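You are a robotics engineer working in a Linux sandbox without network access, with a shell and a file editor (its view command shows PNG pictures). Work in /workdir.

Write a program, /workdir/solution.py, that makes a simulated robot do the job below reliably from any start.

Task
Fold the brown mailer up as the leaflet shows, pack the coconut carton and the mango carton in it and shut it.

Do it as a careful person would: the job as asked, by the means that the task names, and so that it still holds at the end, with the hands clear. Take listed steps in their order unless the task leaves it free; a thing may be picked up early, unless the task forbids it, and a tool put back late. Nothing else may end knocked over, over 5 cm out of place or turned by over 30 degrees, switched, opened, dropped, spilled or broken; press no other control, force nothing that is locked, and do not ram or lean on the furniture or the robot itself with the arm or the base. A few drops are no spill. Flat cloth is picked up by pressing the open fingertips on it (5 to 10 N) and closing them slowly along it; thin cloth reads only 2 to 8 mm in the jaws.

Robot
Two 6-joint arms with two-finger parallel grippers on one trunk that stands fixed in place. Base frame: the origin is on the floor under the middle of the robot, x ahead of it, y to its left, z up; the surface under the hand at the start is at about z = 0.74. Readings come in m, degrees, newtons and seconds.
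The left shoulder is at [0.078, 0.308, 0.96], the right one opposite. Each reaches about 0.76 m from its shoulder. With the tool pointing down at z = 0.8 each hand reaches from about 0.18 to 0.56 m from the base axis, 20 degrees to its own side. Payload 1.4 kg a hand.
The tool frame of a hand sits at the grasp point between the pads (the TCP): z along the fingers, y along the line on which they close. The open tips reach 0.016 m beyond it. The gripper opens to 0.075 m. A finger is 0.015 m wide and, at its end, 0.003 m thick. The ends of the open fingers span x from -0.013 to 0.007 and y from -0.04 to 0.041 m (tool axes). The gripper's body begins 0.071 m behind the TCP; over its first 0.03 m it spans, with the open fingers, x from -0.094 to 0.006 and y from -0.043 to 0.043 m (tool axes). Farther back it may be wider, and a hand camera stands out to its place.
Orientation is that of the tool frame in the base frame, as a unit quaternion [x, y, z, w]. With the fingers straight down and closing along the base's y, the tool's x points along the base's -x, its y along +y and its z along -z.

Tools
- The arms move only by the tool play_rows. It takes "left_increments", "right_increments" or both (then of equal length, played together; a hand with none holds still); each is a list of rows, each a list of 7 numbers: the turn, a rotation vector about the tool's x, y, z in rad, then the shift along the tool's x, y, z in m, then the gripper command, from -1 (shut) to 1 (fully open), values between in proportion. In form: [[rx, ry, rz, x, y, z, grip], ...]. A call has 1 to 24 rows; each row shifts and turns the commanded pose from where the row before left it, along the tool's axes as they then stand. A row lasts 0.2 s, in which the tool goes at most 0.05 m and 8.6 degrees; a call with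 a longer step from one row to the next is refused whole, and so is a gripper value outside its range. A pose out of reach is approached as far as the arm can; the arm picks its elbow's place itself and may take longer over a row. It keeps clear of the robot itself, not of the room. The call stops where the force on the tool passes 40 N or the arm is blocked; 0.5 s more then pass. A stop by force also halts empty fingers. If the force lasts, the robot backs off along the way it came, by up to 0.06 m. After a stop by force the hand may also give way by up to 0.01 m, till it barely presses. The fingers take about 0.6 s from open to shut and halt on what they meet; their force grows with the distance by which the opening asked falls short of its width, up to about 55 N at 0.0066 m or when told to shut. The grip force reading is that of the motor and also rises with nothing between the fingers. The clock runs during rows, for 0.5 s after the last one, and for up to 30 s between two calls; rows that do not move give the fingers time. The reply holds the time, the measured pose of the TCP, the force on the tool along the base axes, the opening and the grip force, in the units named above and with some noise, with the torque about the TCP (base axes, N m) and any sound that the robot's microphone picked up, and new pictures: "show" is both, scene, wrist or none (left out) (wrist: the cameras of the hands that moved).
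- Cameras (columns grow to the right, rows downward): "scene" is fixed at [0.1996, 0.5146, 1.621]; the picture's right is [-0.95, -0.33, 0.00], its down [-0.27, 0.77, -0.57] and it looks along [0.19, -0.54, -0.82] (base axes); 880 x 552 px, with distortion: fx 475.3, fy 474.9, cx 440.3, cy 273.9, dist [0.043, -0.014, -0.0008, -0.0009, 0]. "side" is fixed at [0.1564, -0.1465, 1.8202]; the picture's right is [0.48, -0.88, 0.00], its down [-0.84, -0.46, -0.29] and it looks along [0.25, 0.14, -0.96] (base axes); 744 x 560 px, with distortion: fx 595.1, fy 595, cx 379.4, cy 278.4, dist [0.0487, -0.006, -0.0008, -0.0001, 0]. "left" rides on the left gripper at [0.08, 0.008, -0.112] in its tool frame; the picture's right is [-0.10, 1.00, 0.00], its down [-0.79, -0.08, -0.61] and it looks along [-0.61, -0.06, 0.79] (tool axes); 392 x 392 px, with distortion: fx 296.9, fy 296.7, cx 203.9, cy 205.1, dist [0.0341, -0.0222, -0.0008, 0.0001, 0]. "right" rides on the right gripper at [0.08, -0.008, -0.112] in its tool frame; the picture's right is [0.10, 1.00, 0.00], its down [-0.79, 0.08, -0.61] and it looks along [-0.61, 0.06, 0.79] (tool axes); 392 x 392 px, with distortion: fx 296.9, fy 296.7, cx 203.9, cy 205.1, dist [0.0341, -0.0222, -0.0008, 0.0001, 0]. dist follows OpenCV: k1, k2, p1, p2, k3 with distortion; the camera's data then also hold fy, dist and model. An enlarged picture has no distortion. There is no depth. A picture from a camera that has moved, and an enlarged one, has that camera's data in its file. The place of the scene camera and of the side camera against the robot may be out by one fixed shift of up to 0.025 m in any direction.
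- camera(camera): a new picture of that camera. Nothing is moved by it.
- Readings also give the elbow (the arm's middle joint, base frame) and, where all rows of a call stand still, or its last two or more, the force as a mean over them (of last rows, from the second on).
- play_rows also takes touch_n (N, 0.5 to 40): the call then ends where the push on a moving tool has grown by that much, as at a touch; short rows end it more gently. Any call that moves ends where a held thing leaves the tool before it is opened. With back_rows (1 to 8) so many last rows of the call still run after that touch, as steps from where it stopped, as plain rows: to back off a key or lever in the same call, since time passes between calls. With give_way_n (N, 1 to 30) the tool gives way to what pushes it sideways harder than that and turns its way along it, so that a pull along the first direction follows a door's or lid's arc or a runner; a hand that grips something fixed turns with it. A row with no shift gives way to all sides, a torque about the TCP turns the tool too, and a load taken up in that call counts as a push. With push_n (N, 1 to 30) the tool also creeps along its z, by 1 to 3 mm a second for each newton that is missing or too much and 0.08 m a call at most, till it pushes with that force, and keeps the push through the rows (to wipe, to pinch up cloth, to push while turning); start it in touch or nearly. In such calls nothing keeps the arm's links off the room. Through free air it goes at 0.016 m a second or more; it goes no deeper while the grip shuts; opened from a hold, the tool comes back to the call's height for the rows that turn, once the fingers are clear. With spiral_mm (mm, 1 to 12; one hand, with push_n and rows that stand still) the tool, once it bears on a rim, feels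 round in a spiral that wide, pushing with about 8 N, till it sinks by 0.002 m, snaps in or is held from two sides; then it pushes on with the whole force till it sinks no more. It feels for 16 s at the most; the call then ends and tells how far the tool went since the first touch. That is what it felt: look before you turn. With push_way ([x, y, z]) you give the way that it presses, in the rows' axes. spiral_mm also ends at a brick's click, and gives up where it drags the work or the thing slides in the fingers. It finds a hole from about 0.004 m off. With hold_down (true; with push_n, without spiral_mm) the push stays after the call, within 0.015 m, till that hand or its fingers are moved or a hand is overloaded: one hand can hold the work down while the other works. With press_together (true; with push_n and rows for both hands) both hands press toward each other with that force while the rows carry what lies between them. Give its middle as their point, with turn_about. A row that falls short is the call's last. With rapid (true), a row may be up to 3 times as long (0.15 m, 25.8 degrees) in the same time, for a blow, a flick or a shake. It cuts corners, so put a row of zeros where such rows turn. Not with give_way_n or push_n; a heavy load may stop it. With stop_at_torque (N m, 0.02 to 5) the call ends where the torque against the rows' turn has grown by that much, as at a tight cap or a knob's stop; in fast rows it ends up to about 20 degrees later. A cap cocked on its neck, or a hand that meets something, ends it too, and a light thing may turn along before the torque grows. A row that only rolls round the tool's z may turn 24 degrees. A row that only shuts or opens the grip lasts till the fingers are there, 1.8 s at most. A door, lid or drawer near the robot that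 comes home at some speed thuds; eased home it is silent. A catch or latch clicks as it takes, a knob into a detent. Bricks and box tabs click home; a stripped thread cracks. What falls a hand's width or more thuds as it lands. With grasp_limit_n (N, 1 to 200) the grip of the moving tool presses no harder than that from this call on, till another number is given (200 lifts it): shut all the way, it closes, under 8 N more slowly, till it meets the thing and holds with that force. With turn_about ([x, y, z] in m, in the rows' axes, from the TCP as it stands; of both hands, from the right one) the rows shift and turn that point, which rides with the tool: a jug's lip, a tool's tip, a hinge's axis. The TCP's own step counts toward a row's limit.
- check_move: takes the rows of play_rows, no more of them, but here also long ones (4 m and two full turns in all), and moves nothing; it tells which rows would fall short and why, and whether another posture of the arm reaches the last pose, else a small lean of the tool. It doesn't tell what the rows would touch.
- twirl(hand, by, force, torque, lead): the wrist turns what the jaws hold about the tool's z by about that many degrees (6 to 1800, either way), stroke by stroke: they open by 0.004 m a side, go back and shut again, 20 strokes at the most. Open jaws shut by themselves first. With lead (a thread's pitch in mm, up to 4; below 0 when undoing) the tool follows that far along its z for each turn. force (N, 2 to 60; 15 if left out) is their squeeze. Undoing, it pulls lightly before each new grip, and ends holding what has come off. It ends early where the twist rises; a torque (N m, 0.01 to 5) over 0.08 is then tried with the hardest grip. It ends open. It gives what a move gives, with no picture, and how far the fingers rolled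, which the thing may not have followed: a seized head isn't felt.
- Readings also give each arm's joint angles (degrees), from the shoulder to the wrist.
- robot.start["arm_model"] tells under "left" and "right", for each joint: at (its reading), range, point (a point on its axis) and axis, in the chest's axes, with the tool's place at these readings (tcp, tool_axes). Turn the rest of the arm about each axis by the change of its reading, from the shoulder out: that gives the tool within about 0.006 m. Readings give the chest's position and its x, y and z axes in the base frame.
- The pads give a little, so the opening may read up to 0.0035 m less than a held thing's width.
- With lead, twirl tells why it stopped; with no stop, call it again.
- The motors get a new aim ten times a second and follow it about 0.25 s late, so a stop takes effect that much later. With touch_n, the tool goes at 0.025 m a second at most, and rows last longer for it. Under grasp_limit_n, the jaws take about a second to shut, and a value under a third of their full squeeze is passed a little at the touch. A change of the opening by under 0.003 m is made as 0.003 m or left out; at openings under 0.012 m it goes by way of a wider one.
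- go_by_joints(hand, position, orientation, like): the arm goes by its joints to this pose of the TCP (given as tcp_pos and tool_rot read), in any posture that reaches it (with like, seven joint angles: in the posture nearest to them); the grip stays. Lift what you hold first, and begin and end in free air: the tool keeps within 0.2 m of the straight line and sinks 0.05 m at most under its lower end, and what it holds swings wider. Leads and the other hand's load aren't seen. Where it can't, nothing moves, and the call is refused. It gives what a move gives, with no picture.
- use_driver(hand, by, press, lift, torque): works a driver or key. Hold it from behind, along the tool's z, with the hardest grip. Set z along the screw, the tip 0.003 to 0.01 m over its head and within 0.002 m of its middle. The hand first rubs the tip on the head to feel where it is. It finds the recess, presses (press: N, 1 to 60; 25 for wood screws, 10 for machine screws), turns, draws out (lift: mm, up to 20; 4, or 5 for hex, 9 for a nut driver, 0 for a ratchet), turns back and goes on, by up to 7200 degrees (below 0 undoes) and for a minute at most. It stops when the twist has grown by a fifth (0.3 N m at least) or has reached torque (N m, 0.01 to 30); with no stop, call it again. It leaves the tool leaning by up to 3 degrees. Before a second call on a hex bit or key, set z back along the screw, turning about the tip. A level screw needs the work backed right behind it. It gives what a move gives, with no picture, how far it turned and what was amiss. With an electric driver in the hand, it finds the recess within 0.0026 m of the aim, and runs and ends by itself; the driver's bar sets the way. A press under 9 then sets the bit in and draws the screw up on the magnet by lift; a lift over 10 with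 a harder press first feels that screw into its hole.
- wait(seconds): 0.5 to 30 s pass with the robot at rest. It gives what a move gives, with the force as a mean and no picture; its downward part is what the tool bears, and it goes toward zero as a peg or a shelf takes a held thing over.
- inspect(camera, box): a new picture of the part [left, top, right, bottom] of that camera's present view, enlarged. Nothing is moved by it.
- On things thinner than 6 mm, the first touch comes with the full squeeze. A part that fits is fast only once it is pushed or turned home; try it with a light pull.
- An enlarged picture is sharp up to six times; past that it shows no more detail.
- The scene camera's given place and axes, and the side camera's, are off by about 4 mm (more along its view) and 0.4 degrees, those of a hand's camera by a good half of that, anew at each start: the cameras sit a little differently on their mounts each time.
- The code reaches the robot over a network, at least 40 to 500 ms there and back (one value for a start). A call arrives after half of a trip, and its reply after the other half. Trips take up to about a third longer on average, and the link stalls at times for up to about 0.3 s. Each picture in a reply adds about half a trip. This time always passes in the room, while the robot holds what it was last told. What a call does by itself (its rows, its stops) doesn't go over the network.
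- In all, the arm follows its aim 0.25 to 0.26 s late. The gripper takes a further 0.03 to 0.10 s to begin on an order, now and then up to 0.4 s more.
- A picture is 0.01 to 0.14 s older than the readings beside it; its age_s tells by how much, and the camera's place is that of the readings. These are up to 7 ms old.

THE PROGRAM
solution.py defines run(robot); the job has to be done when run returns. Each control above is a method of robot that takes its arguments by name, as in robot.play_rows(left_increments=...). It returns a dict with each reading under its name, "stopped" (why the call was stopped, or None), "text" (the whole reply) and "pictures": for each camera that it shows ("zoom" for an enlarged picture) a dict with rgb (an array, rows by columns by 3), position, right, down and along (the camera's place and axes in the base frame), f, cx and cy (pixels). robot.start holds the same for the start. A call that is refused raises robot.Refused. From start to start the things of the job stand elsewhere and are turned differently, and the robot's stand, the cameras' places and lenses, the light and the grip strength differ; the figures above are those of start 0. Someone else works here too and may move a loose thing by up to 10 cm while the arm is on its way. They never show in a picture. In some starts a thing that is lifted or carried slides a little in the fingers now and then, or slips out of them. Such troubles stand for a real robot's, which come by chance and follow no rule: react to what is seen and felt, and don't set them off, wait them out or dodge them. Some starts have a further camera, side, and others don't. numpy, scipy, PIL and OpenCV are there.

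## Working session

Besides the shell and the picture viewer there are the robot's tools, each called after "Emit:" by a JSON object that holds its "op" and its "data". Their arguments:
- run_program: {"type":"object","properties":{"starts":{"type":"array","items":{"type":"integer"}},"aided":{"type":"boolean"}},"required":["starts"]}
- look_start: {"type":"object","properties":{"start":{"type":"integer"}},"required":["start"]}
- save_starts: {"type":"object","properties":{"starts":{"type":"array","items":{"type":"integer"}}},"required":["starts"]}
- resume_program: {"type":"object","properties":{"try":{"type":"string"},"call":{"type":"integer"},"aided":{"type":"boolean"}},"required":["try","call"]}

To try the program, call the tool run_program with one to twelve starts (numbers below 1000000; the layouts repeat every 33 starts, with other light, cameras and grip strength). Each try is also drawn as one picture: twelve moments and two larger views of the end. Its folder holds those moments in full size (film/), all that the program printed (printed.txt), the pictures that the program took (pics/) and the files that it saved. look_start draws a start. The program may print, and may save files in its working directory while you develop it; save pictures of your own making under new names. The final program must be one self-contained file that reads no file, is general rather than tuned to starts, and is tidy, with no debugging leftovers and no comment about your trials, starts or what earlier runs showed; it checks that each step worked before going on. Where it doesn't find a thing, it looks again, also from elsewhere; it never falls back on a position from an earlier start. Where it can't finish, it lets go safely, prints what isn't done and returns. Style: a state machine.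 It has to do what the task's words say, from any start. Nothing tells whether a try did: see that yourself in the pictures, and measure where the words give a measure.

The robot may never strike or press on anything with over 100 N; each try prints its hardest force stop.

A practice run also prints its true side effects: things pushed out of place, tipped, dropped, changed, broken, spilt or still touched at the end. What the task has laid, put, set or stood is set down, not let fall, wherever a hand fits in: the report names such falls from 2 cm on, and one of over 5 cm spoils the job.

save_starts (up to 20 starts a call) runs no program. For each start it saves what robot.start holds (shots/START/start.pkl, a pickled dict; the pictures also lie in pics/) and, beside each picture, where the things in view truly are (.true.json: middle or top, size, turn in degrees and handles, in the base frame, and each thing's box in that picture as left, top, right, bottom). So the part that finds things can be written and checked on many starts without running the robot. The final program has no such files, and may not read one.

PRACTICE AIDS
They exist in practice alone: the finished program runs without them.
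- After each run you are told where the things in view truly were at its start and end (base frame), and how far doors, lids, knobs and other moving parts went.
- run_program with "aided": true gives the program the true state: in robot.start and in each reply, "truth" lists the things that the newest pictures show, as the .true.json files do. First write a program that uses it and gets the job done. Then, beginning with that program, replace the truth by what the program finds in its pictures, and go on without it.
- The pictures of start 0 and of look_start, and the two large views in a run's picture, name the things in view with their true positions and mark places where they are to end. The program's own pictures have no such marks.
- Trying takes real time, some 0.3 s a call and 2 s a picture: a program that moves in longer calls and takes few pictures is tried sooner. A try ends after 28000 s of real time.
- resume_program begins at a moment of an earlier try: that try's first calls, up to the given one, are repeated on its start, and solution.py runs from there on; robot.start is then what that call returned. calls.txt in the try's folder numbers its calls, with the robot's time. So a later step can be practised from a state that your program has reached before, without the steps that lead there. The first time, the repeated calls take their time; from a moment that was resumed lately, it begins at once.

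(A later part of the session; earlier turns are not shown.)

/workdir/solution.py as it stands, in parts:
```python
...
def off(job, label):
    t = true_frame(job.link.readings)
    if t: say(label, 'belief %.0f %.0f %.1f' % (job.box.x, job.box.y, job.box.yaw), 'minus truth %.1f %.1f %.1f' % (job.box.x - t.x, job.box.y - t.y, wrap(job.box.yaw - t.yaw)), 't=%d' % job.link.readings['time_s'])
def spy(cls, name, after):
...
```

Emit:
{"op": "run_program", "data": {"starts": [6,28,11,19,4,10,13,30], "aided": true}}

```text
start 6: the program ran to its end; ended at 936 s after 429 calls; force stops 0; side effects: mailer left back ear is still touched; mailer right side is still touched; mailer right inner is still touched; picture: runs/069_start6/film.png
truly, at the start (base frame, m): brown mailer middle [0.478, 0.199, 0.741], turned 95.0 degrees; coconut carton middle [0.647, 0.502, 0.75], turned 132.0 degrees; brown mailer inside top [0.474, 0.198, 0.743], turned 95.0 degrees; mango carton middle [0.552, -0.139, 0.75], turned -28.0 degrees; brown mailer right lid wing middle [0.295, 0.289, 0.741], turned to 0.0 degrees (shut 90.0, open 0.0); brown mailer right back ear middle [0.382, 0.306, 0.741], turned to 0.0 degrees (shut 90.0, open 0.0); brown mailer right inner wall middle [0.461, 0.392, 0.741], turned to 0.0 degrees (shut 90.0, open 0.0); brown mailer right wall top middle [0.464, 0.358, 0.741], turned to 0.0 degrees (shut 90.0, open 0.0); brown mailer right outer wall middle [0.467, 0.323, 0.741], turned to -0.0 degrees (shut 90.0, open 0.0); brown mailer tuck flap middle [0.222, 0.177, 0.741], turned to -0.0 degrees (shut 90.0, open 0.0); brown mailer lid middle [0.304, 0.184, 0.741], turned to -0.0 degrees (shut 90.0, open 0.0)
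truly, at the end (base frame, m): brown mailer middle [0.41, -0.002, 0.743], turned -86.0 degrees; coconut carton middle [0.462, 0.495, 0.75], turned 171.0 degrees; brown mailer inside top [0.414, -0.002, 0.744], turned -86.0 degrees; mango carton middle [0.46, -0.374, 0.75], turned -1.0 degrees; brown mailer right outer wall middle [0.417, -0.096, 0.773], turned to 90.3 degrees (shut 90.0, open 0.0); brown mailer right inner wall middle [0.416, -0.089, 0.776], turned to 107.6 degrees (shut 90.0, open 0.0); brown mailer left back ear middle [0.437, 0.098, 0.776], turned to 69.9 degrees (shut 90.0, open 0.0); brown mailer right back ear middle [0.45, -0.09, 0.773], turned to 89.9 degrees (shut 90.0, open 0.0); brown mailer right wall top middle [0.416, -0.092, 0.806], turned to 72.5 degrees (shut 90.0, open 0.0); brown mailer right front ear middle [0.386, -0.095, 0.771], turned to 89.8 degrees (shut 90.0, open 0.0); brown mailer left outer wall middle [0.4, 0.122, 0.744], turned to 0.3 degrees (shut 90.0, open 0.0); brown mailer left front ear middle [0.372, 0.085, 0.773], turned to 88.7 degrees (shut 90.0, open 0.0); brown mailer left wall top middle [0.398, 0.157, 0.745], turned to -0.1 degrees (shut 90.0, open 0.0); brown mailer left lid wing middle [0.467, 0.106, 0.862], turned to 0.6 degrees (shut 90.0, open 0.0); brown mailer left inner wall middle [0.395, 0.191, 0.746], turned to -0.0 degrees (shut 90.0, open 0.0); brown mailer back wall middle [0.468, 0.002, 0.774], turned to 85.7 degrees (shut 90.0, open 0.0)
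truly, parts that move: brown mailer right lid wing turns from 90 (shut) to 0 (open) degrees: 0 at the start, 0 to 0.1 on the way, 0 at the end; brown mailer right back ear turns from 90 (shut) to 0 (open) degrees: 0 at the start, 0 to 149.5 on the way, 89.9 at the end; brown mailer right inner wall turns from 90 (shut) to 0 (open) degrees: 0 at the start, 0 to 109.9 on the way, 107.6 at the end; brown mailer right wall top turns from 90 (shut) to 0 (open) degrees: 0 at the start, -0.1 to 96.6 on the way, 72.5 at the end; brown mailer right outer wall turns from 90 (shut) to 0 (open) degrees: -0 at the start, -0 to 90.4 on the way, 90.3 at the end; brown mailer tuck flap turns from 90 (shut) to 0 (open) degrees: -0 at the start, -0 to 0.1 on the way, 0.1 at the end; brown mailer lid turns from 90 (shut) to 0 (open) degrees: -0 at the start, -0 to -0 on the way, -0 at the end; brown mailer back wall turns from 90 (shut) to 0 (open) degrees: -0 at the start, -0 to 85.7 on the way, 85.7 at the end

start 28: the program ran to its end; ended at 1357 s after 634 calls; force stops 2, the hardest at 48 N; side effects: mango carton was let fall 2 cm into its place; picture: runs/069_start28/film.png
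truly, at the start (base frame, m): brown mailer middle [0.379, 0.0, 0.741], turned 139.0 degrees; coconut carton middle [0.505, 0.393, 0.75], turned -143.0 degrees; brown mailer inside top [0.376, -0.003, 0.743], turned 139.0 degrees; mango carton middle [0.468, -0.224, 0.75], turned 41.0 degrees; brown mailer left lid wing middle [0.342, -0.2, 0.741], turned to 0.0 degrees (shut 90.0, open 0.0); brown mailer tuck flap middle [0.209, -0.193, 0.741], turned to -0.0 degrees (shut 90.0, open 0.0); brown mailer lid middle [0.264, -0.131, 0.741], turned to -0.0 degrees (shut 90.0, open 0.0); brown mailer left back ear middle [0.408, -0.141, 0.741], turned to 0.0 degrees (shut 90.0, open 0.0)
truly, at the end (base frame, m): brown mailer middle [0.425, -0.004, 0.742], turned -132.0 degrees; coconut carton middle [0.513, 0.39, 0.75], turned -143.0 degrees; brown mailer inside top [0.428, -0.007, 0.743], turned -132.0 degrees; mango carton middle [0.422, 0.0, 0.754], turned 47.0 degrees; brown mailer right lid wing middle [0.364, -0.09, 0.839], turned to -11.5 degrees (shut 90.0, open 0.0); brown mailer tuck flap middle [0.378, 0.038, 0.87], turned to 25.7 degrees (shut 90.0, open 0.0); brown mailer left front ear middle [0.438, 0.139, 0.742], turned to 1.0 degrees (shut 90.0, open 0.0); brown mailer left wall top middle [0.485, 0.063, 0.804], turned to 95.0 degrees (shut 90.0, open 0.0); brown mailer left lid wing middle [0.504, 0.065, 0.839], turned to -11.5 degrees (shut 90.0, open 0.0); brown mailer right wall top middle [0.364, -0.071, 0.804], turned to 95.0 degrees (shut 90.0, open 0.0); brown mailer left outer wall middle [0.488, 0.065, 0.773], turned to 89.6 degrees (shut 90.0, open 0.0); brown mailer left inner wall middle [0.483, 0.06, 0.773], turned to 85.4 degrees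 (shut 90.0, open 0.0); brown mailer front wall middle [0.36, 0.055, 0.742], turned to 0.0 degrees (shut 90.0, open 0.0); brown mailer right outer wall middle [0.362, -0.074, 0.773], turned to 89.6 degrees (shut 90.0, open 0.0); brown mailer right inner wall middle [0.367, -0.069, 0.773], turned to 85.2 degrees (shut 90.0, open 0.0); brown mailer lid middle [0.432, -0.011, 0.835], turned to 54.7 degrees (shut 90.0, open 0.0)
truly, parts that move: brown mailer left lid wing turns from 90 (shut) to 0 (open) degrees: 0 at the start, -16.2 to 3 on the way, -11.5 at the end; brown mailer tuck flap turns from 90 (shut) to 0 (open) degrees: -0 at the start, -0.8 to 89 on the way, 25.7 at the end; brown mailer lid turns from 90 (shut) to 0 (open) degrees: -0 at the start, -10 to 88.9 on the way, 54.7 at the end; brown mailer left back ear turns from 90 (shut) to 0 (open) degrees: 0 at the start, 0 to 149.9 on the way, 89.5 at the end; brown mailer front wall turns from 90 (shut) to 0 (open) degrees: 0 at the start, -0.1 to 0.9 on the way, 0 at the end; brown mailer right front ear turns from 90 (shut) to 0 (open) degrees: -0 at the start, -0.1 to 1.2 on the way, 1.1 at the end; brown mailer right outer wall turns from 90 (shut) to 0 (open) degrees: -0 at the start, -0 to 90.4 on the way, 89.6 at the end; brown mailer right wall top turns from 90 (shut) to 0 (open) degrees: 0 at the start, -0.1 to 98.7 on the way, 95 at the end

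start 11: the program ran to its end; ended at 76 s after 33 calls; force stops 0; side effects: none; picture: runs/069_start11/film.png
truly, at the start (base frame, m): brown mailer middle [0.304, 0.026, 0.741], turned -53.0 degrees; coconut carton middle [0.354, 0.368, 0.75], turned -52.0 degrees; brown mailer inside top [0.307, 0.028, 0.743], turned -53.0 degrees; mango carton middle [0.318, -0.323, 0.75], turned -117.0 degrees; brown mailer right front ear middle [0.304, -0.118, 0.741], turned to -0.0 degrees (shut 90.0, open 0.0); brown mailer right outer wall middle [0.379, -0.074, 0.741], turned to -0.0 degrees (shut 90.0, open 0.0); brown mailer right wall top middle [0.4, -0.102, 0.741], turned to 0.0 degrees (shut 90.0, open 0.0); brown mailer right inner wall middle [0.421, -0.129, 0.741], turned to 0.0 degrees (shut 90.0, open 0.0); brown mailer front wall middle [0.234, -0.027, 0.741], turned to 0.0 degrees (shut 90.0, open 0.0); brown mailer right back ear middle [0.443, -0.014, 0.741], turned to 0.0 degrees (shut 90.0, open 0.0); brown mailer back wall middle [0.375, 0.079, 0.741], turned to -0.0 degrees (shut 90.0, open 0.0); brown mailer left front ear middle [0.166, 0.066, 0.741], turned to -0.0 degrees (shut 90.0, open 0.0); brown mailer right lid wing middle [0.507, 0.047, 0.741], turned to 0.0 degrees (shut 90.0, open 0.0); brown mailer left outer wall middle [0.229, 0.126, 0.741], turned to -0.0 degrees (shut 90.0, open 0.0); brown mailer left lid wing middle [0.381, 0.215, 0.741], turned to 0.0 degrees (shut 90.0, open 0.0); brown mailer lid middle [0.444, 0.131, 0.741], turned to -0.0 degrees (shut 90.0, open 0.0)
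truly, at the end (base frame, m): brown mailer middle [0.304, 0.026, 0.741], turned -53.0 degrees; coconut carton middle [0.354, 0.368, 0.75], turned -52.0 degrees; brown mailer inside top [0.307, 0.028, 0.743], turned -53.0 degrees; mango carton middle [0.327, -0.418, 0.75], turned -118.0 degrees; brown mailer right front ear middle [0.304, -0.118, 0.741], turned to -0.0 degrees (shut 90.0, open 0.0); brown mailer right inner wall middle [0.421, -0.129, 0.741], turned to 0.0 degrees (shut 90.0, open 0.0); brown mailer right wall top middle [0.4, -0.102, 0.741], turned to 0.0 degrees (shut 90.0, open 0.0); brown mailer right outer wall middle [0.379, -0.074, 0.741], turned to -0.0 degrees (shut 90.0, open 0.0); brown mailer front wall middle [0.234, -0.027, 0.741], turned to 0.0 degrees (shut 90.0, open 0.0); brown mailer right back ear middle [0.443, -0.014, 0.741], turned to 0.0 degrees (shut 90.0, open 0.0); brown mailer back wall middle [0.375, 0.079, 0.741], turned to -0.0 degrees (shut 90.0, open 0.0); brown mailer right lid wing middle [0.507, 0.047, 0.741], turned to 0.0 degrees (shut 90.0, open 0.0); brown mailer left front ear middle [0.166, 0.066, 0.741], turned to -0.0 degrees (shut 90.0, open 0.0)
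truly, parts that move: brown mailer right front ear turns from 90 (shut) to 0 (open) degrees: -0 at the start, -0 to -0 on the way, -0 at the end; brown mailer right outer wall turns from 90 (shut) to 0 (open) degrees: -0 at the start, -0 to -0 on the way, -0 at the end; brown mailer right wall top turns from 90 (shut) to 0 (open) degrees: 0 at the start, 0 to 0 on the way, 0 at the end; brown mailer right inner wall turns from 90 (shut) to 0 (open) degrees: 0 at the start, 0 to 0 on the way, 0 at the end; brown mailer front wall turns from 90 (shut) to 0 (open) degrees: 0 at the start, 0 to 0 on the way, 0 at the end; brown mailer right back ear turns from 90 (shut) to 0 (open) degrees: 0 at the start, 0 to 0 on the way, 0 at the end; brown mailer back wall turns from 90 (shut) to 0 (open) degrees: -0 at the start, -0 to -0 on the way, -0 at the end; brown mailer left front ear turns from 90 (shut) to 0 (open) degrees: -0 at the start, -0 to -0 on the way, -0 at the end

start 19: the program ran to its end; ended at 836 s after 381 calls; force stops 0; side effects: mailer right inner is still touched; picture: runs/069_start19/film.png
truly, at the start (base frame, m): brown mailer middle [0.546, 0.188, 0.741], turned 150.0 degrees; coconut carton middle [0.398, 0.433, 0.75], turned -154.0 degrees; brown mailer inside top [0.544, 0.184, 0.743], turned 150.0 degrees; mango carton middle [0.638, -0.178, 0.75], turned 101.0 degrees; brown mailer right inner wall middle [0.378, 0.286, 0.741], turned to 0.0 degrees (shut 90.0, open 0.0); brown mailer right wall top middle [0.408, 0.268, 0.741], turned to 0.0 degrees (shut 90.0, open 0.0); brown mailer right front ear middle [0.49, 0.32, 0.741], turned to -0.0 degrees (shut 90.0, open 0.0); brown mailer tuck flap middle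 [0.416, -0.034, 0.741], turned to -0.0 degrees (shut 90.0, open 0.0)
truly, at the end (base frame, m): brown mailer middle [0.42, 0.012, 0.742], turned -86.0 degrees; coconut carton middle [0.398, 0.433, 0.75], turned -154.0 degrees; brown mailer inside top [0.424, 0.012, 0.743], turned -86.0 degrees; mango carton middle [0.469, -0.362, 0.75], turned -2.0 degrees; brown mailer left front ear middle [0.38, 0.103, 0.773], turned to 82.5 degrees (shut 90.0, open 0.0); brown mailer left outer wall middle [0.411, 0.137, 0.742], turned to 0.0 degrees (shut 90.0, open 0.0); brown mailer left wall top middle [0.409, 0.172, 0.742], turned to -0.0 degrees (shut 90.0, open 0.0); brown mailer right inner wall middle [0.434, -0.181, 0.741], turned to 0.1 degrees (shut 90.0, open 0.0); brown mailer left inner wall middle [0.406, 0.206, 0.742], turned to 0.0 degrees (shut 90.0, open 0.0); brown mailer right wall top middle [0.432, -0.147, 0.742], turned to -0.1 degrees (shut 90.0, open 0.0); brown mailer left back ear middle [0.498, 0.133, 0.742], turned to 0.7 degrees (shut 90.0, open 0.0); brown mailer front wall middle [0.362, 0.008, 0.773], turned to 87.5 degrees (shut 90.0, open 0.0); brown mailer right outer wall middle [0.429, -0.112, 0.742], turned to -0.0 degrees (shut 90.0, open 0.0); brown mailer right back ear middle [0.515, -0.096, 0.742], turned to 0.0 degrees (shut 90.0, open 0.0); brown mailer back wall middle [0.508, 0.019, 0.742], turned to 0.0 degrees (shut 90.0, open 0.0); brown mailer right front ear middle [0.394, -0.077, 0.773], turned to 95.8 degrees (shut 90.0, open 0.0)
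truly, parts that move: brown mailer right inner wall turns from 90 (shut) to 0 (open) degrees: 0 at the start, 0 to 0.1 on the way, 0.1 at the end; brown mailer right wall top turns from 90 (shut) to 0 (open) degrees: 0 at the start, -0.1 to 1.2 on the way, -0.1 at the end; brown mailer right front ear turns from 90 (shut) to 0 (open) degrees: -0 at the start, -30.1 to 162.4 on the way, 95.8 at the end; brown mailer tuck flap turns from 90 (shut) to 0 (open) degrees: -0 at the start, -0 to 0.1 on the way, 0.1 at the end; brown mailer right back ear turns from 90 (shut) to 0 (open) degrees: 0 at the start, 0 to 0.1 on the way, 0 at the end; brown mailer right outer wall turns from 90 (shut) to 0 (open) degrees: -0 at the start, -0 to -0 on the way, -0 at the end; brown mailer back wall turns from 90 (shut) to 0 (open) degrees: -0 at the start, -0 to -0 on the way, 0 at the end; brown mailer right lid wing turns from 90 (shut) to 0 (open) degrees: 0 at the start, 0 to 0.1 on the way, 0 at the end

start 4: the program ran to its end; ended at 87 s after 38 calls; force stops 0; side effects: coconut carton is still touched; picture: runs/069_start4/film.png
truly, at the start (base frame, m): brown mailer middle [0.372, -0.056, 0.741], turned -99.0 degrees; coconut carton middle [0.434, 0.34, 0.75], turned 78.0 degrees; brown mailer inside top [0.376, -0.057, 0.743], turned -99.0 degrees; mango carton middle [0.527, -0.287, 0.75], turned -40.0 degrees; brown mailer left front ear middle [0.304, 0.071, 0.741], turned to -0.0 degrees (shut 90.0, open 0.0); brown mailer left outer wall middle [0.392, 0.067, 0.741], turned to -0.0 degrees (shut 90.0, open 0.0); brown mailer front wall middle [0.285, -0.042, 0.741], turned to 0.0 degrees (shut 90.0, open 0.0); brown mailer left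 wall top middle [0.397, 0.102, 0.741], turned to 0.0 degrees (shut 90.0, open 0.0); brown mailer left inner wall middle [0.402, 0.136, 0.741], turned to 0.0 degrees (shut 90.0, open 0.0); brown mailer left back ear middle [0.476, 0.044, 0.741], turned to 0.0 degrees (shut 90.0, open 0.0); brown mailer right front ear middle [0.269, -0.156, 0.741], turned to -0.0 degrees (shut 90.0, open 0.0); brown mailer back wall middle [0.459, -0.07, 0.741], turned to -0.0 degrees (shut 90.0, open 0.0); brown mailer right inner wall middle [0.342, -0.248, 0.741], turned to 0.0 degrees (shut 90.0, open 0.0); brown mailer right outer wall middle [0.353, -0.18, 0.741], turned to -0.0 degrees (shut 90.0, open 0.0); brown mailer left lid wing middle [0.561, 0.021, 0.741], turned to 0.0 degrees (shut 90.0, open 0.0); brown mailer right wall top middle [0.347, -0.214, 0.741], turned to 0.0 degrees (shut 90.0, open 0.0)
truly, at the end (base frame, m): brown mailer middle [0.372, -0.056, 0.741], turned -99.0 degrees; coconut carton middle [0.449, 0.35, 0.75], turned 57.0 degrees; brown mailer inside top [0.376, -0.057, 0.743], turned -99.0 degrees; mango carton middle [0.527, -0.287, 0.75], turned -40.0 degrees; brown mailer left inner wall middle [0.402, 0.136, 0.741], turned to 0.0 degrees (shut 90.0, open 0.0); brown mailer left wall top middle [0.397, 0.102, 0.741], turned to 0.0 degrees (shut 90.0, open 0.0); brown mailer left outer wall middle [0.392, 0.067, 0.741], turned to -0.0 degrees (shut 90.0, open 0.0); brown mailer left back ear middle [0.476, 0.044, 0.741], turned to 0.0 degrees (shut 90.0, open 0.0); brown mailer left front ear middle [0.304, 0.071, 0.741], turned to -0.0 degrees (shut 90.0, open 0.0); brown mailer left lid wing middle [0.561, 0.021, 0.741], turned to 0.0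 degrees (shut 90.0, open 0.0); brown mailer back wall middle [0.459, -0.07, 0.741], turned to -0.0 degrees (shut 90.0, open 0.0)
truly, parts that move: brown mailer left front ear turns from 90 (shut) to 0 (open) degrees: -0 at the start, -0 to -0 on the way, -0 at the end; brown mailer left outer wall turns from 90 (shut) to 0 (open) degrees: -0 at the start, -0 to -0 on the way, -0 at the end; brown mailer front wall turns from 90 (shut) to 0 (open) degrees: 0 at the start, 0 to 0 on the way, 0 at the end; brown mailer left wall top turns from 90 (shut) to 0 (open) degrees: 0 at the start, 0 to 0 on the way, 0 at the end; brown mailer left inner wall turns from 90 (shut) to 0 (open) degrees: 0 at the start, 0 to 0 on the way, 0 at the end; brown mailer left back ear turns from 90 (shut) to 0 (open) degrees: 0 at the start, 0 to 0 on the way, 0 at the end; brown mailer right front ear turns from 90 (shut) to 0 (open) degrees: -0 at the start, -0 to -0 on the way, -0 at the end; brown mailer back wall turns from 90 (shut) to 0 (open) degrees: -0 at the start, -0 to -0 on the way, -0 at the end

start 10: the program ran to its end; ended at 589 s after 287 calls; force stops 6, the hardest at 63 N; side effects: none; picture: runs/069_start10/film.png
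truly, at the start (base frame, m): brown mailer middle [0.449, 0.077, 0.741], turned -128.0 degrees; coconut carton middle [0.611, 0.347, 0.75], turned 160.0 degrees; brown mailer inside top [0.452, 0.074, 0.743], turned -128.0 degrees; mango carton middle [0.689, -0.197, 0.75], turned 47.0 degrees; brown mailer left front ear middle [0.453, 0.221, 0.741], turned to -0.0 degrees (shut 90.0, open 0.0); brown mailer right inner wall middle [0.329, -0.076, 0.741], turned to 0.0 degrees (shut 90.0, open 0.0)
truly, at the end (base frame, m): brown mailer middle [0.422, -0.044, 0.742], turned -91.0 degrees; coconut carton middle [0.611, 0.347, 0.75], turned 160.0 degrees; brown mailer inside top [0.426, -0.044, 0.743], turned -91.0 degrees; mango carton middle [0.463, -0.38, 0.75], turned -1.0 degrees; brown mailer front wall middle [0.358, -0.043, 0.772], turned to 75.5 degrees (shut 90.0, open 0.0); brown mailer left back ear middle [0.511, 0.069, 0.742], turned to 0.3 degrees (shut 90.0, open 0.0); brown mailer right front ear middle [0.378, -0.144, 0.776], turned to 65.0 degrees (shut 90.0, open 0.0); brown mailer left wall top middle [0.426, 0.116, 0.742], turned to 0.1 degrees (shut 90.0, open 0.0); brown mailer left lid wing middle [0.599, 0.057, 0.742], turned to 0.5 degrees (shut 90.0, open 0.0); brown mailer left inner wall middle [0.426, 0.15, 0.742], turned to 0.1 degrees (shut 90.0, open 0.0); brown mailer left outer wall middle [0.425, 0.081, 0.742], turned to -0.0 degrees (shut 90.0, open 0.0); brown mailer right outer wall middle [0.42, -0.164, 0.759], turned to 34.1 degrees (shut 90.0, open 0.0); brown mailer left front ear middle [0.352, 0.07, 0.768], turned to -21.8 degrees (shut 90.0, open 0.0); brown mailer back wall middle [0.51, -0.046, 0.742], turned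 to -0.0 degrees (shut 90.0, open 0.0); brown mailer right wall top middle [0.419, -0.192, 0.779], turned to 7.5 degrees (shut 90.0, open 0.0); brown mailer right back ear middle [0.507, -0.137, 0.767], turned to 88.1 degrees (shut 90.0, open 0.0)
truly, parts that move: brown mailer left front ear turns from 90 (shut) to 0 (open) degrees: -0 at the start, -67.5 to -0 on the way, -21.8 at the end; brown mailer right inner wall turns from 90 (shut) to 0 (open) degrees: 0 at the start, 0 to 27 on the way, 10.9 at the end; brown mailer front wall turns from 90 (shut) to 0 (open) degrees: 0 at the start, 0 to 157.7 on the way, 75.5 at the end; brown mailer left outer wall turns from 90 (shut) to 0 (open) degrees: -0 at the start, -0 to 0.1 on the way, -0 at the end; brown mailer left wall top turns from 90 (shut) to 0 (open) degrees: 0 at the start, -0.1 to 0.1 on the way, 0.1 at the end; brown mailer left inner wall turns from 90 (shut) to 0 (open) degrees: 0 at the start, 0 to 0.1 on the way, 0.1 at the end; brown mailer left back ear turns from 90 (shut) to 0 (open) degrees: 0 at the start, 0 to 0.6 on the way, 0.3 at the end; brown mailer back wall turns from 90 (shut) to 0 (open) degrees: -0 at the start, -0 to 1.1 on the way, -0 at the end

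start 13: the program ran to its end; ended at 574 s after 266 calls; force stops 0; side effects: mailer is still touched; mailer left front ear is still touched; picture: runs/069_start13/film.png
truly, at the start (base frame, m): brown mailer middle [0.358, 0.045, 0.741], turned -161.0 degrees; coconut carton middle [0.395, 0.316, 0.75], turned -37.0 degrees; brown mailer inside top [0.359, 0.042, 0.743], turned -161.0 degrees; mango carton middle [0.389, -0.369, 0.75], turned 75.0 degrees; brown mailer right lid wing middle [0.314, -0.154, 0.741], turned to 0.0 degrees (shut 90.0, open 0.0); brown mailer lid middle [0.414, -0.12, 0.741], turned to -0.0 degrees (shut 90.0, open 0.0); brown mailer tuck flap middle [0.441, -0.198, 0.741], turned to -0.0 degrees (shut 90.0, open 0.0); brown mailer right back ear middle [0.277, -0.074, 0.741], turned to 0.0 degrees (shut 90.0, open 0.0); brown mailer back wall middle [0.386, -0.038, 0.741], turned to -0.0 degrees (shut 90.0, open 0.0); brown mailer left lid wing middle [0.514, -0.086, 0.741], turned to 0.0 degrees (shut 90.0, open 0.0); brown mailer right outer wall middle [0.239, 0.005, 0.741], turned to -0.0 degrees (shut 90.0, open 0.0); brown mailer left back ear middle [0.494, 0.0, 0.741], turned to 0.0 degrees (shut 90.0, open 0.0); brown mailer right wall top middle [0.206, -0.006, 0.741], turned to -0.0 degrees (shut 90.0, open 0.0); brown mailer right inner wall middle [0.174, -0.017, 0.741], turned to -0.0 degrees (shut 90.0, open 0.0); brown mailer left outer wall middle [0.476, 0.086, 0.741], turned to -0.0 degrees (shut 90.0, open 0.0); brown mailer right front ear middle [0.221, 0.09, 0.741], turned to -0.0 degrees (shut 90.0, open 0.0)
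truly, at the end (base frame, m): brown mailer middle [0.381, 0.0, 0.741], turned -88.0 degrees; coconut carton middle [0.457, 0.382, 0.75], turned 1.0 degrees; brown mailer inside top [0.385, 0.0, 0.743], turned -88.0 degrees; mango carton middle [0.384, -0.365, 0.75], turned 74.0 degrees; brown mailer left front ear middle [0.3, 0.113, 0.762], turned to -5.6 degrees (shut 90.0, open 0.0); brown mailer right front ear middle [0.326, -0.092, 0.781], turned to 87.0 degrees (shut 90.0, open 0.0); brown mailer front wall middle [0.304, -0.002, 0.765], turned to 48.1 degrees (shut 90.0, open 0.0); brown mailer left outer wall middle [0.378, 0.125, 0.742], turned to 0.0 degrees (shut 90.0, open 0.0); brown mailer right outer wall middle [0.385, -0.125, 0.742], turned to 0.0 degrees (shut 90.0, open 0.0); brown mailer left wall top middle [0.377, 0.16, 0.742], turned to -0.1 degrees (shut 90.0, open 0.0); brown mailer left inner wall middle [0.376, 0.194, 0.742], turned to 0.1 degrees (shut 90.0, open 0.0); brown mailer right wall top middle [0.386, -0.159, 0.742], turned to -0.0 degrees (shut 90.0, open 0.0); brown mailer right back ear middle [0.47, -0.086, 0.767], turned to 93.2 degrees (shut 90.0, open 0.0); brown mailer back wall middle [0.47, 0.003, 0.742], turned to -0.0 degrees (shut 90.0, open 0.0); brown mailer right inner wall middle [0.387, -0.194, 0.742], turned to 0.0 degrees (shut 90.0, open 0.0); brown mailer left back ear middle [0.465, 0.118, 0.742], turned to 0.7 degrees (shut 90.0, open 0.0)
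truly, parts that move: brown mailer right lid wing turns from 90 (shut) to 0 (open) degrees: 0 at the start, 0 to 0 on the way, 0 at the end; brown mailer lid turns from 90 (shut) to 0 (open) degrees: -0 at the start, -0 to -0 on the way, 0 at the end; brown mailer tuck flap turns from 90 (shut) to 0 (open) degrees: -0 at the start, -0 to -0 on the way, 0 at the end; brown mailer right back ear turns from 90 (shut) to 0 (open) degrees: 0 at the start, 0 to 157.7 on the way, 93.2 at the end; brown mailer back wall turns from 90 (shut) to 0 (open) degrees: -0 at the start, -0 to 0.7 on the way, -0 at the end; brown mailer left lid wing turns from 90 (shut) to 0 (open) degrees: 0 at the start, 0 to 0.6 on the way, 0.6 at the end; brown mailer right outer wall turns from 90 (shut) to 0 (open) degrees: -0 at the start, -0 to 0.1 on the way, 0 at the end; brown mailer left back ear turns from 90 (shut) to 0 (open) degrees: 0 at the start, 0 to 0.7 on the way, 0.7 at the end

start 30: the program ran to its end; ended at 880 s after 411 calls; force stops 1, the hardest at 40 N; side effects: mailer left back ear is still touched; mailer right side is still touched; mailer right inner is still touched; picture: runs/069_start30/film.png
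truly, at the start (base frame, m): brown mailer middle [0.491, 0.062, 0.741], turned 98.0 degrees; coconut carton middle [0.545, 0.341, 0.75], turned -139.0 degrees; brown mailer inside top [0.487, 0.062, 0.743], turned 98.0 degrees; mango carton middle [0.483, -0.339, 0.75], turned -59.0 degrees; brown mailer left lid wing middle [0.333, -0.067, 0.741], turned to 0.0 degrees (shut 90.0, open 0.0); brown mailer left back ear middle [0.422, -0.064, 0.741], turned to 0.0 degrees (shut 90.0, open 0.0); brown mailer lid middle [0.318, 0.037, 0.741], turned to -0.0 degrees (shut 90.0, open 0.0); brown mailer tuck flap middle [0.236, 0.024, 0.741], turned to -0.0 degrees (shut 90.0, open 0.0); brown mailer back wall middle [0.404, 0.049, 0.741], turned to -0.0 degrees (shut 90.0, open 0.0); brown mailer left outer wall middle [0.509, -0.061, 0.741], turned to -0.0 degrees (shut 90.0, open 0.0); brown mailer left wall top middle [0.514, -0.096, 0.741], turned to 0.0 degrees (shut 90.0, open 0.0); brown mailer left inner wall middle [0.519, -0.13, 0.741], turned to 0.0 degrees (shut 90.0, open 0.0); brown mailer right lid wing middle [0.302, 0.141, 0.741], turned to 0.0 degrees (shut 90.0, open 0.0); brown mailer right back ear middle [0.388, 0.163, 0.741], turned to 0.0 degrees (shut 90.0, open 0.0); brown mailer left front ear middle [0.593, -0.039, 0.741], turned to -0.0 degrees (shut 90.0, open 0.0); brown mailer front wall middle [0.578, 0.075, 0.741], turned to 0.0 degrees (shut 90.0, open 0.0)
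truly, at the end (base frame, m): brown mailer middle [0.369, -0.001, 0.743], turned -90.0 degrees; coconut carton middle [0.454, 0.375, 0.75], turned 180.0 degrees; brown mailer inside top [0.373, -0.001, 0.745], turned -90.0 degrees; mango carton middle [0.448, -0.377, 0.75], turned 1.0 degrees; brown mailer right outer wall middle [0.37, -0.094, 0.773], turned to 90.3 degrees (shut 90.0, open 0.0); brown mailer right inner wall middle [0.37, -0.088, 0.775], turned to 103.8 degrees (shut 90.0, open 0.0); brown mailer left back ear middle [0.405, 0.096, 0.778], turned to 73.9 degrees (shut 90.0, open 0.0); brown mailer right back ear middle [0.405, -0.091, 0.775], turned to 89.9 degrees (shut 90.0, open 0.0); brown mailer right wall top middle [0.37, -0.091, 0.805], turned to 76.4 degrees (shut 90.0, open 0.0); brown mailer right front ear middle [0.336, -0.091, 0.774], turned to 89.9 degrees (shut 90.0, open 0.0); brown mailer left outer wall middle [0.368, 0.124, 0.746], turned to 0.4 degrees (shut 90.0, open 0.0); brown mailer left front ear middle [0.334, 0.084, 0.778], turned to 100.2 degrees (shut 90.0, open 0.0); brown mailer left wall top middle [0.368, 0.159, 0.747], turned to -0.1 degrees (shut 90.0, open 0.0); brown mailer left inner wall middle [0.368, 0.194, 0.748], turned to 0.0 degrees (shut 90.0, open 0.0); brown mailer left lid wing middle [0.44, 0.103, 0.863], turned to 0.5 degrees (shut 90.0, open 0.0); brown mailer back wall middle [0.43, -0.001, 0.775], turned to 82.7 degrees (shut 90.0, open 0.0)
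truly, parts that move: brown mailer left lid wing turns from 90 (shut) to 0 (open) degrees: 0 at the start, 0 to 0.6 on the way, 0.5 at the end; brown mailer left back ear turns from 90 (shut) to 0 (open) degrees: 0 at the start, 0 to 151.3 on the way, 73.9 at the end; brown mailer lid turns from 90 (shut) to 0 (open) degrees: -0 at the start, -0.3 to -0 on the way, -0.3 at the end; brown mailer tuck flap turns from 90 (shut) to 0 (open) degrees: -0 at the start, -0 to -0 on the way, 0 at the end; brown mailer back wall turns from 90 (shut) to 0 (open) degrees: -0 at the start, -0 to 82.7 on the way, 82.7 at the end; brown mailer left outer wall turns from 90 (shut) to 0 (open) degrees: -0 at the start, -0 to 0.8 on the way, 0.4 at the end; brown mailer left wall top turns from 90 (shut) to 0 (open) degrees: 0 at the start, -0.1 to 0 on the way, -0.1 at the end; brown mailer left inner wall turns from 90 (shut) to 0 (open) degrees: 0 at the start, 0 to 0.1 on the way, 0 at the end
```

```bash
cd /workdir; for d in runs/069*; do echo $d; grep -v "^#\|^== " $d/log.txt | cut -c1-150 | sed 's/minus truth/-T/; s/belief //; s/_ear/E/g'; done
```

```text
runs/069_start10
calibrated 11111111 440 80 -127.6 -T -9.4 3.3 0.4 t=54
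near 290.0 station 385.0 0.0 room 123 turn 500.0
plan to 450 -0 -90 by [[-114, -88], [196, 24]]; 440 80 -127.6 -T -9.4 3.2 0.4 t=54
took mango right (42, 7) gap 46.9
plan to 450 -0 -90 by [[-114, -88], [196, 24]]; 440 80 -127.6 -T -9.4 3.3 0.4 t=92
plan to 385 0 -90 by [[-196, -24], [196, 24]]; 444 5 -94.1 -T -8.4 3.8 0.9 t=127
laid out 391 -1 -91.5 -T -8.1 2.3 0.5 t=161
calibrated 10111111111111111111 389 0 -91.6 -T -9.8 3.2 0.4 t=247
started [399 -2 -93] front=16
flat [399 -2 -93] front=11
wall [404 -3 -92] front=93 frontE-=-37 frontE+=-37
feR [404 -2 -92] front=81 frontE+=52
beR [404 -2 -92] backE+=88
stripR [404 -2 -92] frontE+=75 inner+=11 outer+=41 rim+=8
swap [404 -2 -92] 
feL [425 -22 -89] front=75 frontE-=-22 frontE+=65 outer+=34
FAILED something is in the left hand's way
runs/069_start11
calibrated 11111111 299 27 -52.5 -T -4.9 1.1 0.5 t=54
near 155.0 station 355.0 0.0 room 1 turn 400.0
plan to 350 -0 -90 by [[-55, 88], [196, -24]]; 299 27 -52.5 -T -4.9 1.1 0.5 t=54
FAILED the mango carton isn't in the hand
runs/069_start13
calibrated 11111111 350 44 -162.0 -T -7.8 -1.5 -1.0 t=55
near 190.0 station 378.0 0.0 room 10 turn 415.0
plan to 330 -1 -92 by [[-125, -30], [106, 182]]; 350 43 -162.0 -T -7.7 -1.5 -1.0 t=55
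took coconut left (0, 0) gap 45.2
plan to 330 -1 -92 by [[-125, -30], [106, 182]]; 350 44 -162.1 -T -7.8 -1.5 -1.1 t=91
plan to 378 -0 -90 by [[-196, -24], [114, 88]]; 301 11 -115.5 -T -7.8 0.6 -0.5 t=127
plan to 378 0 -90 by [[-196, -24], [196, 24]]; 348 1 -99.8 -T -7.0 0.9 -0.8 t=162
laid out 373 -2 -92.8 -T -7.9 -0.4 -0.8 t=197
calibrated 11111111111111111111 373 -7 -93.1 -T -7.7 -4.5 -1.1 t=285
started [381 -2 -93] front=13
flat [381 -2 -93] front=9
wall [385 -2 -91] front=88 frontE-=-16 frontE+=-8
feR [385 -1 -92] front=85 frontE+=87
beR [385 -1 -92] backE+=93
stripR [385 -1 -92] 
swap [386 -1 -92] 
FAILED something is in the left hand's way
runs/069_start19
calibrated 11111111 553 174 147.5 -T 7.3 -14.4 -2.5 t=54
near 305.0 station 400.0 0.0 room 103 turn 500.0
plan to 470 40 -142 by [[114, -88], [106, 182]]; 553 173 147.5 -T 7.2 -14.5 -2.5 t=54
took mango right (0, 14) gap 48.1
plan to 470 40 -142 by [[114, -88], [106, 182]]; 553 174 147.5 -T 7.3 -14.4 -2.5 t=97
plan to 452 15 -108 by [[-55, -88], [114, 88]]; 482 59 -160.2 -T 2.8 -9.9 -2.2 t=134
plan to 450 -0 -90 by [[-114, -88], [196, 24]]; 461 28 -125.2 -T 2.7 -8.0 -2.2 t=173
plan to 400 0 -90 by [[-196, -24], [196, 24]]; 453 4 -95.8 -T 1.4 -8.6 -1.8 t=207
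plan to 400 0 -90 by [[-196, -24], [196, 24]]; 410 1 -92.1 -T 1.3 -6.5 -2.1 t=242
laid out 402 0 -90.7 -T 1.5 -6.0 -1.7 t=277
calibrated 10111111111011111111 402 -11 -91.3 -T 2.2 -16.6 -2.3 t=365
started [400 7 -89] front=16
flat [400 7 -89] front=11
wall [402 7 -88] front=87 frontE-=-14 frontE+=-5
feR [402 7 -88] front=80 frontE+=96
beR [402 7 -88] 
stripR [402 7 -88] 
swap [403 8 -88] 
feL [403 8 -88] front=82 frontE-=82
beL [403 8 -88] 
back [403 8 -88] 
nudged [417 11 -87] front=88
FAILED something is in the right hand's way
runs/069_start28
calibrated 11111111 377 -0 138.6 -T -1.5 -0.3 -0.4 t=55
near 195.0 station 355.0 0.0 room 1 turn 400.0
plan to 390 49 -169 by [[55, -88], [-55, 148]]; 378 -1 138.6 -T -1.3 -0.5 -0.4 t=55
took mango right (0, 0) gap 45.1
plan to 390 49 -169 by [[55, -88], [-55, 148]]; 378 -1 138.6 -T -1.4 -0.6 -0.4 t=90
plan to 355 21 -115 by [[-114, -88], [55, 148]]; 381 42 174.7 -T -3.4 2.1 -0.3 t=127
plan to 350 -0 -90 by [[-125, -30], [114, 88]]; 403 61 -148.2 -T -5.1 3.3 -0.2 t=165
plan to 355 -0 -90 by [[-196, -24], [196, 24]]; 365 26 -112.3 -T -3.7 1.7 -0.3 t=202
plan to 355 0 -90 by [[-196, -24], [196, 24]]; 355 3 -94.1 -T -3.3 1.3 -0.1 t=237
laid out 355 -0 -90.6 -T -2.2 0.5 -0.6 t=272
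calibrated 11111111111111111111 356 1 -90.2 -T -1.2 1.7 -0.2 t=363
started [359 3 -92] 
flat [359 3 -92] 
wall [359 3 -92] 
feR [359 4 -92] 
beR [359 4 -92] backE+=90
stripR [359 4 -92] inner+=11 outer+=46
swap [359 5 -92] 
feL [359 5 -92] 
beL [361 3 -94] backE-=88
back [362 3 -94] back=87 backE-=77 lid=-2
nudged [362 3 -94] 
seatedR [363 1 -94] inner+=91 outer+=90 rim+=90
stripL [363 -2 -94] inner-=13
sides [362 2 -95] back=89 backE-=90 inner-=90 outer-=90 rim-=90
took coconut left (0, 0) gap 45.1
packedcoconut [366 2 -93] 
took mango right (0, 0) gap 45.5
packedmango [367 2 -93] 
held-1 [367 2 -93] 
wing-1 [339 -9 -77] lid=-0
held1 [338 -9 -77] 
wing1 [308 -7 -94] 
tuck [361 5 -95] 
free [361 5 -95] tuck=51
rim [352 -13 -102] 
low [378 -16 -112] inner-=85 inner+=85 lid=43 rim-=95 rim+=95 wing-=-3 wing+=-3
shut [425 -4 -132] lid=55 tuck=26 wing-=-12 wing+=-12
end [425 -4 -132] 
runs/069_start30
calibrated 11111111 501 64 98.6 -T 9.8 1.9 0.6 t=53
near 260.0 station 378.0 0.0 room 60 turn 465.0
plan to 475 49 169 by [[125, -30], [-55, 200]]; 501 64 98.6 -T 9.8 1.8 0.6 t=53
took coconut left (12, 0) gap 45.2
plan to 475 49 169 by [[125, -30], [-55, 200]]; 501 64 98.6 -T 9.8 1.8 0.6 t=86
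took mango right (0, 0) gap 45.2
plan to 475 49 169 by [[125, -30], [-55, 200]]; 501 64 98.6 -T 9.8 1.8 0.6 t=118
plan to 456 49 -170 by [[114, -88], [55, 148]]; 451 19 137.4 -T 9.8 0.0 0.4 t=155
plan to 429 34 -134 by [[55, -88], [106, 182]]; 464 29 174.0 -T 8.8 -2.8 -0.0 t=190
plan to 415 -0 -90 by [[-114, -88], [125, 30]]; 437 32 -150.1 -T 9.4 -0.2 -0.1 t=225
plan to 378 -0 -90 by [[-196, -24], [196, 24]]; 427 9 -106.0 -T 9.6 1.6 -0.0 t=261
plan to 378 0 -90 by [[-196, -24], [196, 24]]; 393 2 -94.3 -T 10.1 1.6 -0.3 t=295
laid out 380 0 -91.5 -T 9.8 2.5 -0.5 t=329
calibrated 11111111111111111111 380 0 -91.2 -T 10.1 2.0 -0.2 t=413
started [370 0 -92] front=16
flat [370 0 -92] front=7
wall [373 -1 -91] front=84 frontE-=-8 frontE+=-3
feR [373 -1 -91] front=81 frontE+=99
beR [373 -1 -91] backE+=88
stripR [373 -1 -91] outer+=42 rim+=18
swap [373 0 -91] 
feL [373 0 -91] frontE-=100
beL [375 -1 -92] backE-=89
back [368 -2 -90] back=82 backE-=74
nudged [367 -2 -90] front=85
FAILED the tabs won't go into their slots
runs/069_start4
calibrated 11111111 376 -52 -98.1 -T 4.0 4.3 0.9 t=55
near 200.0 station 378.0 0.0 room 40 turn 430.0
plan to 378 0 -90 by [[-196, -24], [196, 24]]; 376 -52 -98.1 -T 4.0 4.4 0.9 t=55
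took coconut left (0, 0) gap 45.4
FAILED something is in the left hand's way
runs/069_start6
calibrated 11111111 479 198 95.0 -T 1.4 -0.6 -0.0 t=55
near 305.0 station 400.0 0.0 room 46 turn 475.0
plan to 507 82 95 by [[0, 38]]; 479 198 95.0 -T 1.4 -0.6 -0.0 t=55
took coconut left (34, -14) gap 50.2
plan to 507 82 95 by [[0, 38]]; 479 198 95.0 -T 1.4 -0.5 -0.0 t=93
took mango right (24, 0) gap 45.3
plan to 507 82 95 by [[0, 38]]; 479 198 95.0 -T 1.4 -0.7 -0.0 t=130
plan to 503 42 146 by [[196, -24], [-55, 148]]; 500 98 93.7 -T 1.8 -0.7 -0.3 t=153
plan to 465 49 -169 by [[114, -88], [55, 148]]; 495 45 138.8 -T 1.3 -0.6 -0.2 t=191
plan to 437 32 -130 by [[55, -88], [106, 182]]; 485 49 177.0 -T 0.4 4.1 0.0 t=227
plan to 425 -0 -90 by [[-114, -88], [125, 30]]; 453 40 -139.2 -T 0.9 1.0 -0.2 t=263
plan to 400 0 -90 by [[-196, -24], [196, 24]]; 435 6 -97.3 -T 0.9 0.3 -0.3 t=300
laid out 407 -1 -91.3 -T 1.2 0.0 -0.3 t=335
calibrated 10111111111111111111 405 2 -91.1 -T -1.1 2.9 -0.1 t=425
started [406 1 -92] front=16
flat [406 1 -92] front=10
wall [409 0 -91] front=93 frontE-=-35 frontE+=-35
feR [409 1 -91] front=88 frontE+=85
beR [409 1 -91] backE+=88
stripR [409 1 -91] inner+=16 outer+=42 rim+=4
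swap [409 1 -91] 
feL [409 1 -91] frontE-=89
beL [411 -1 -93] backE-=90
back [403 1 -89] back=85 backE-=74
nudged [407 -1 -88] backE-=72 front=92
FAILED the tabs won't go into their slots
```

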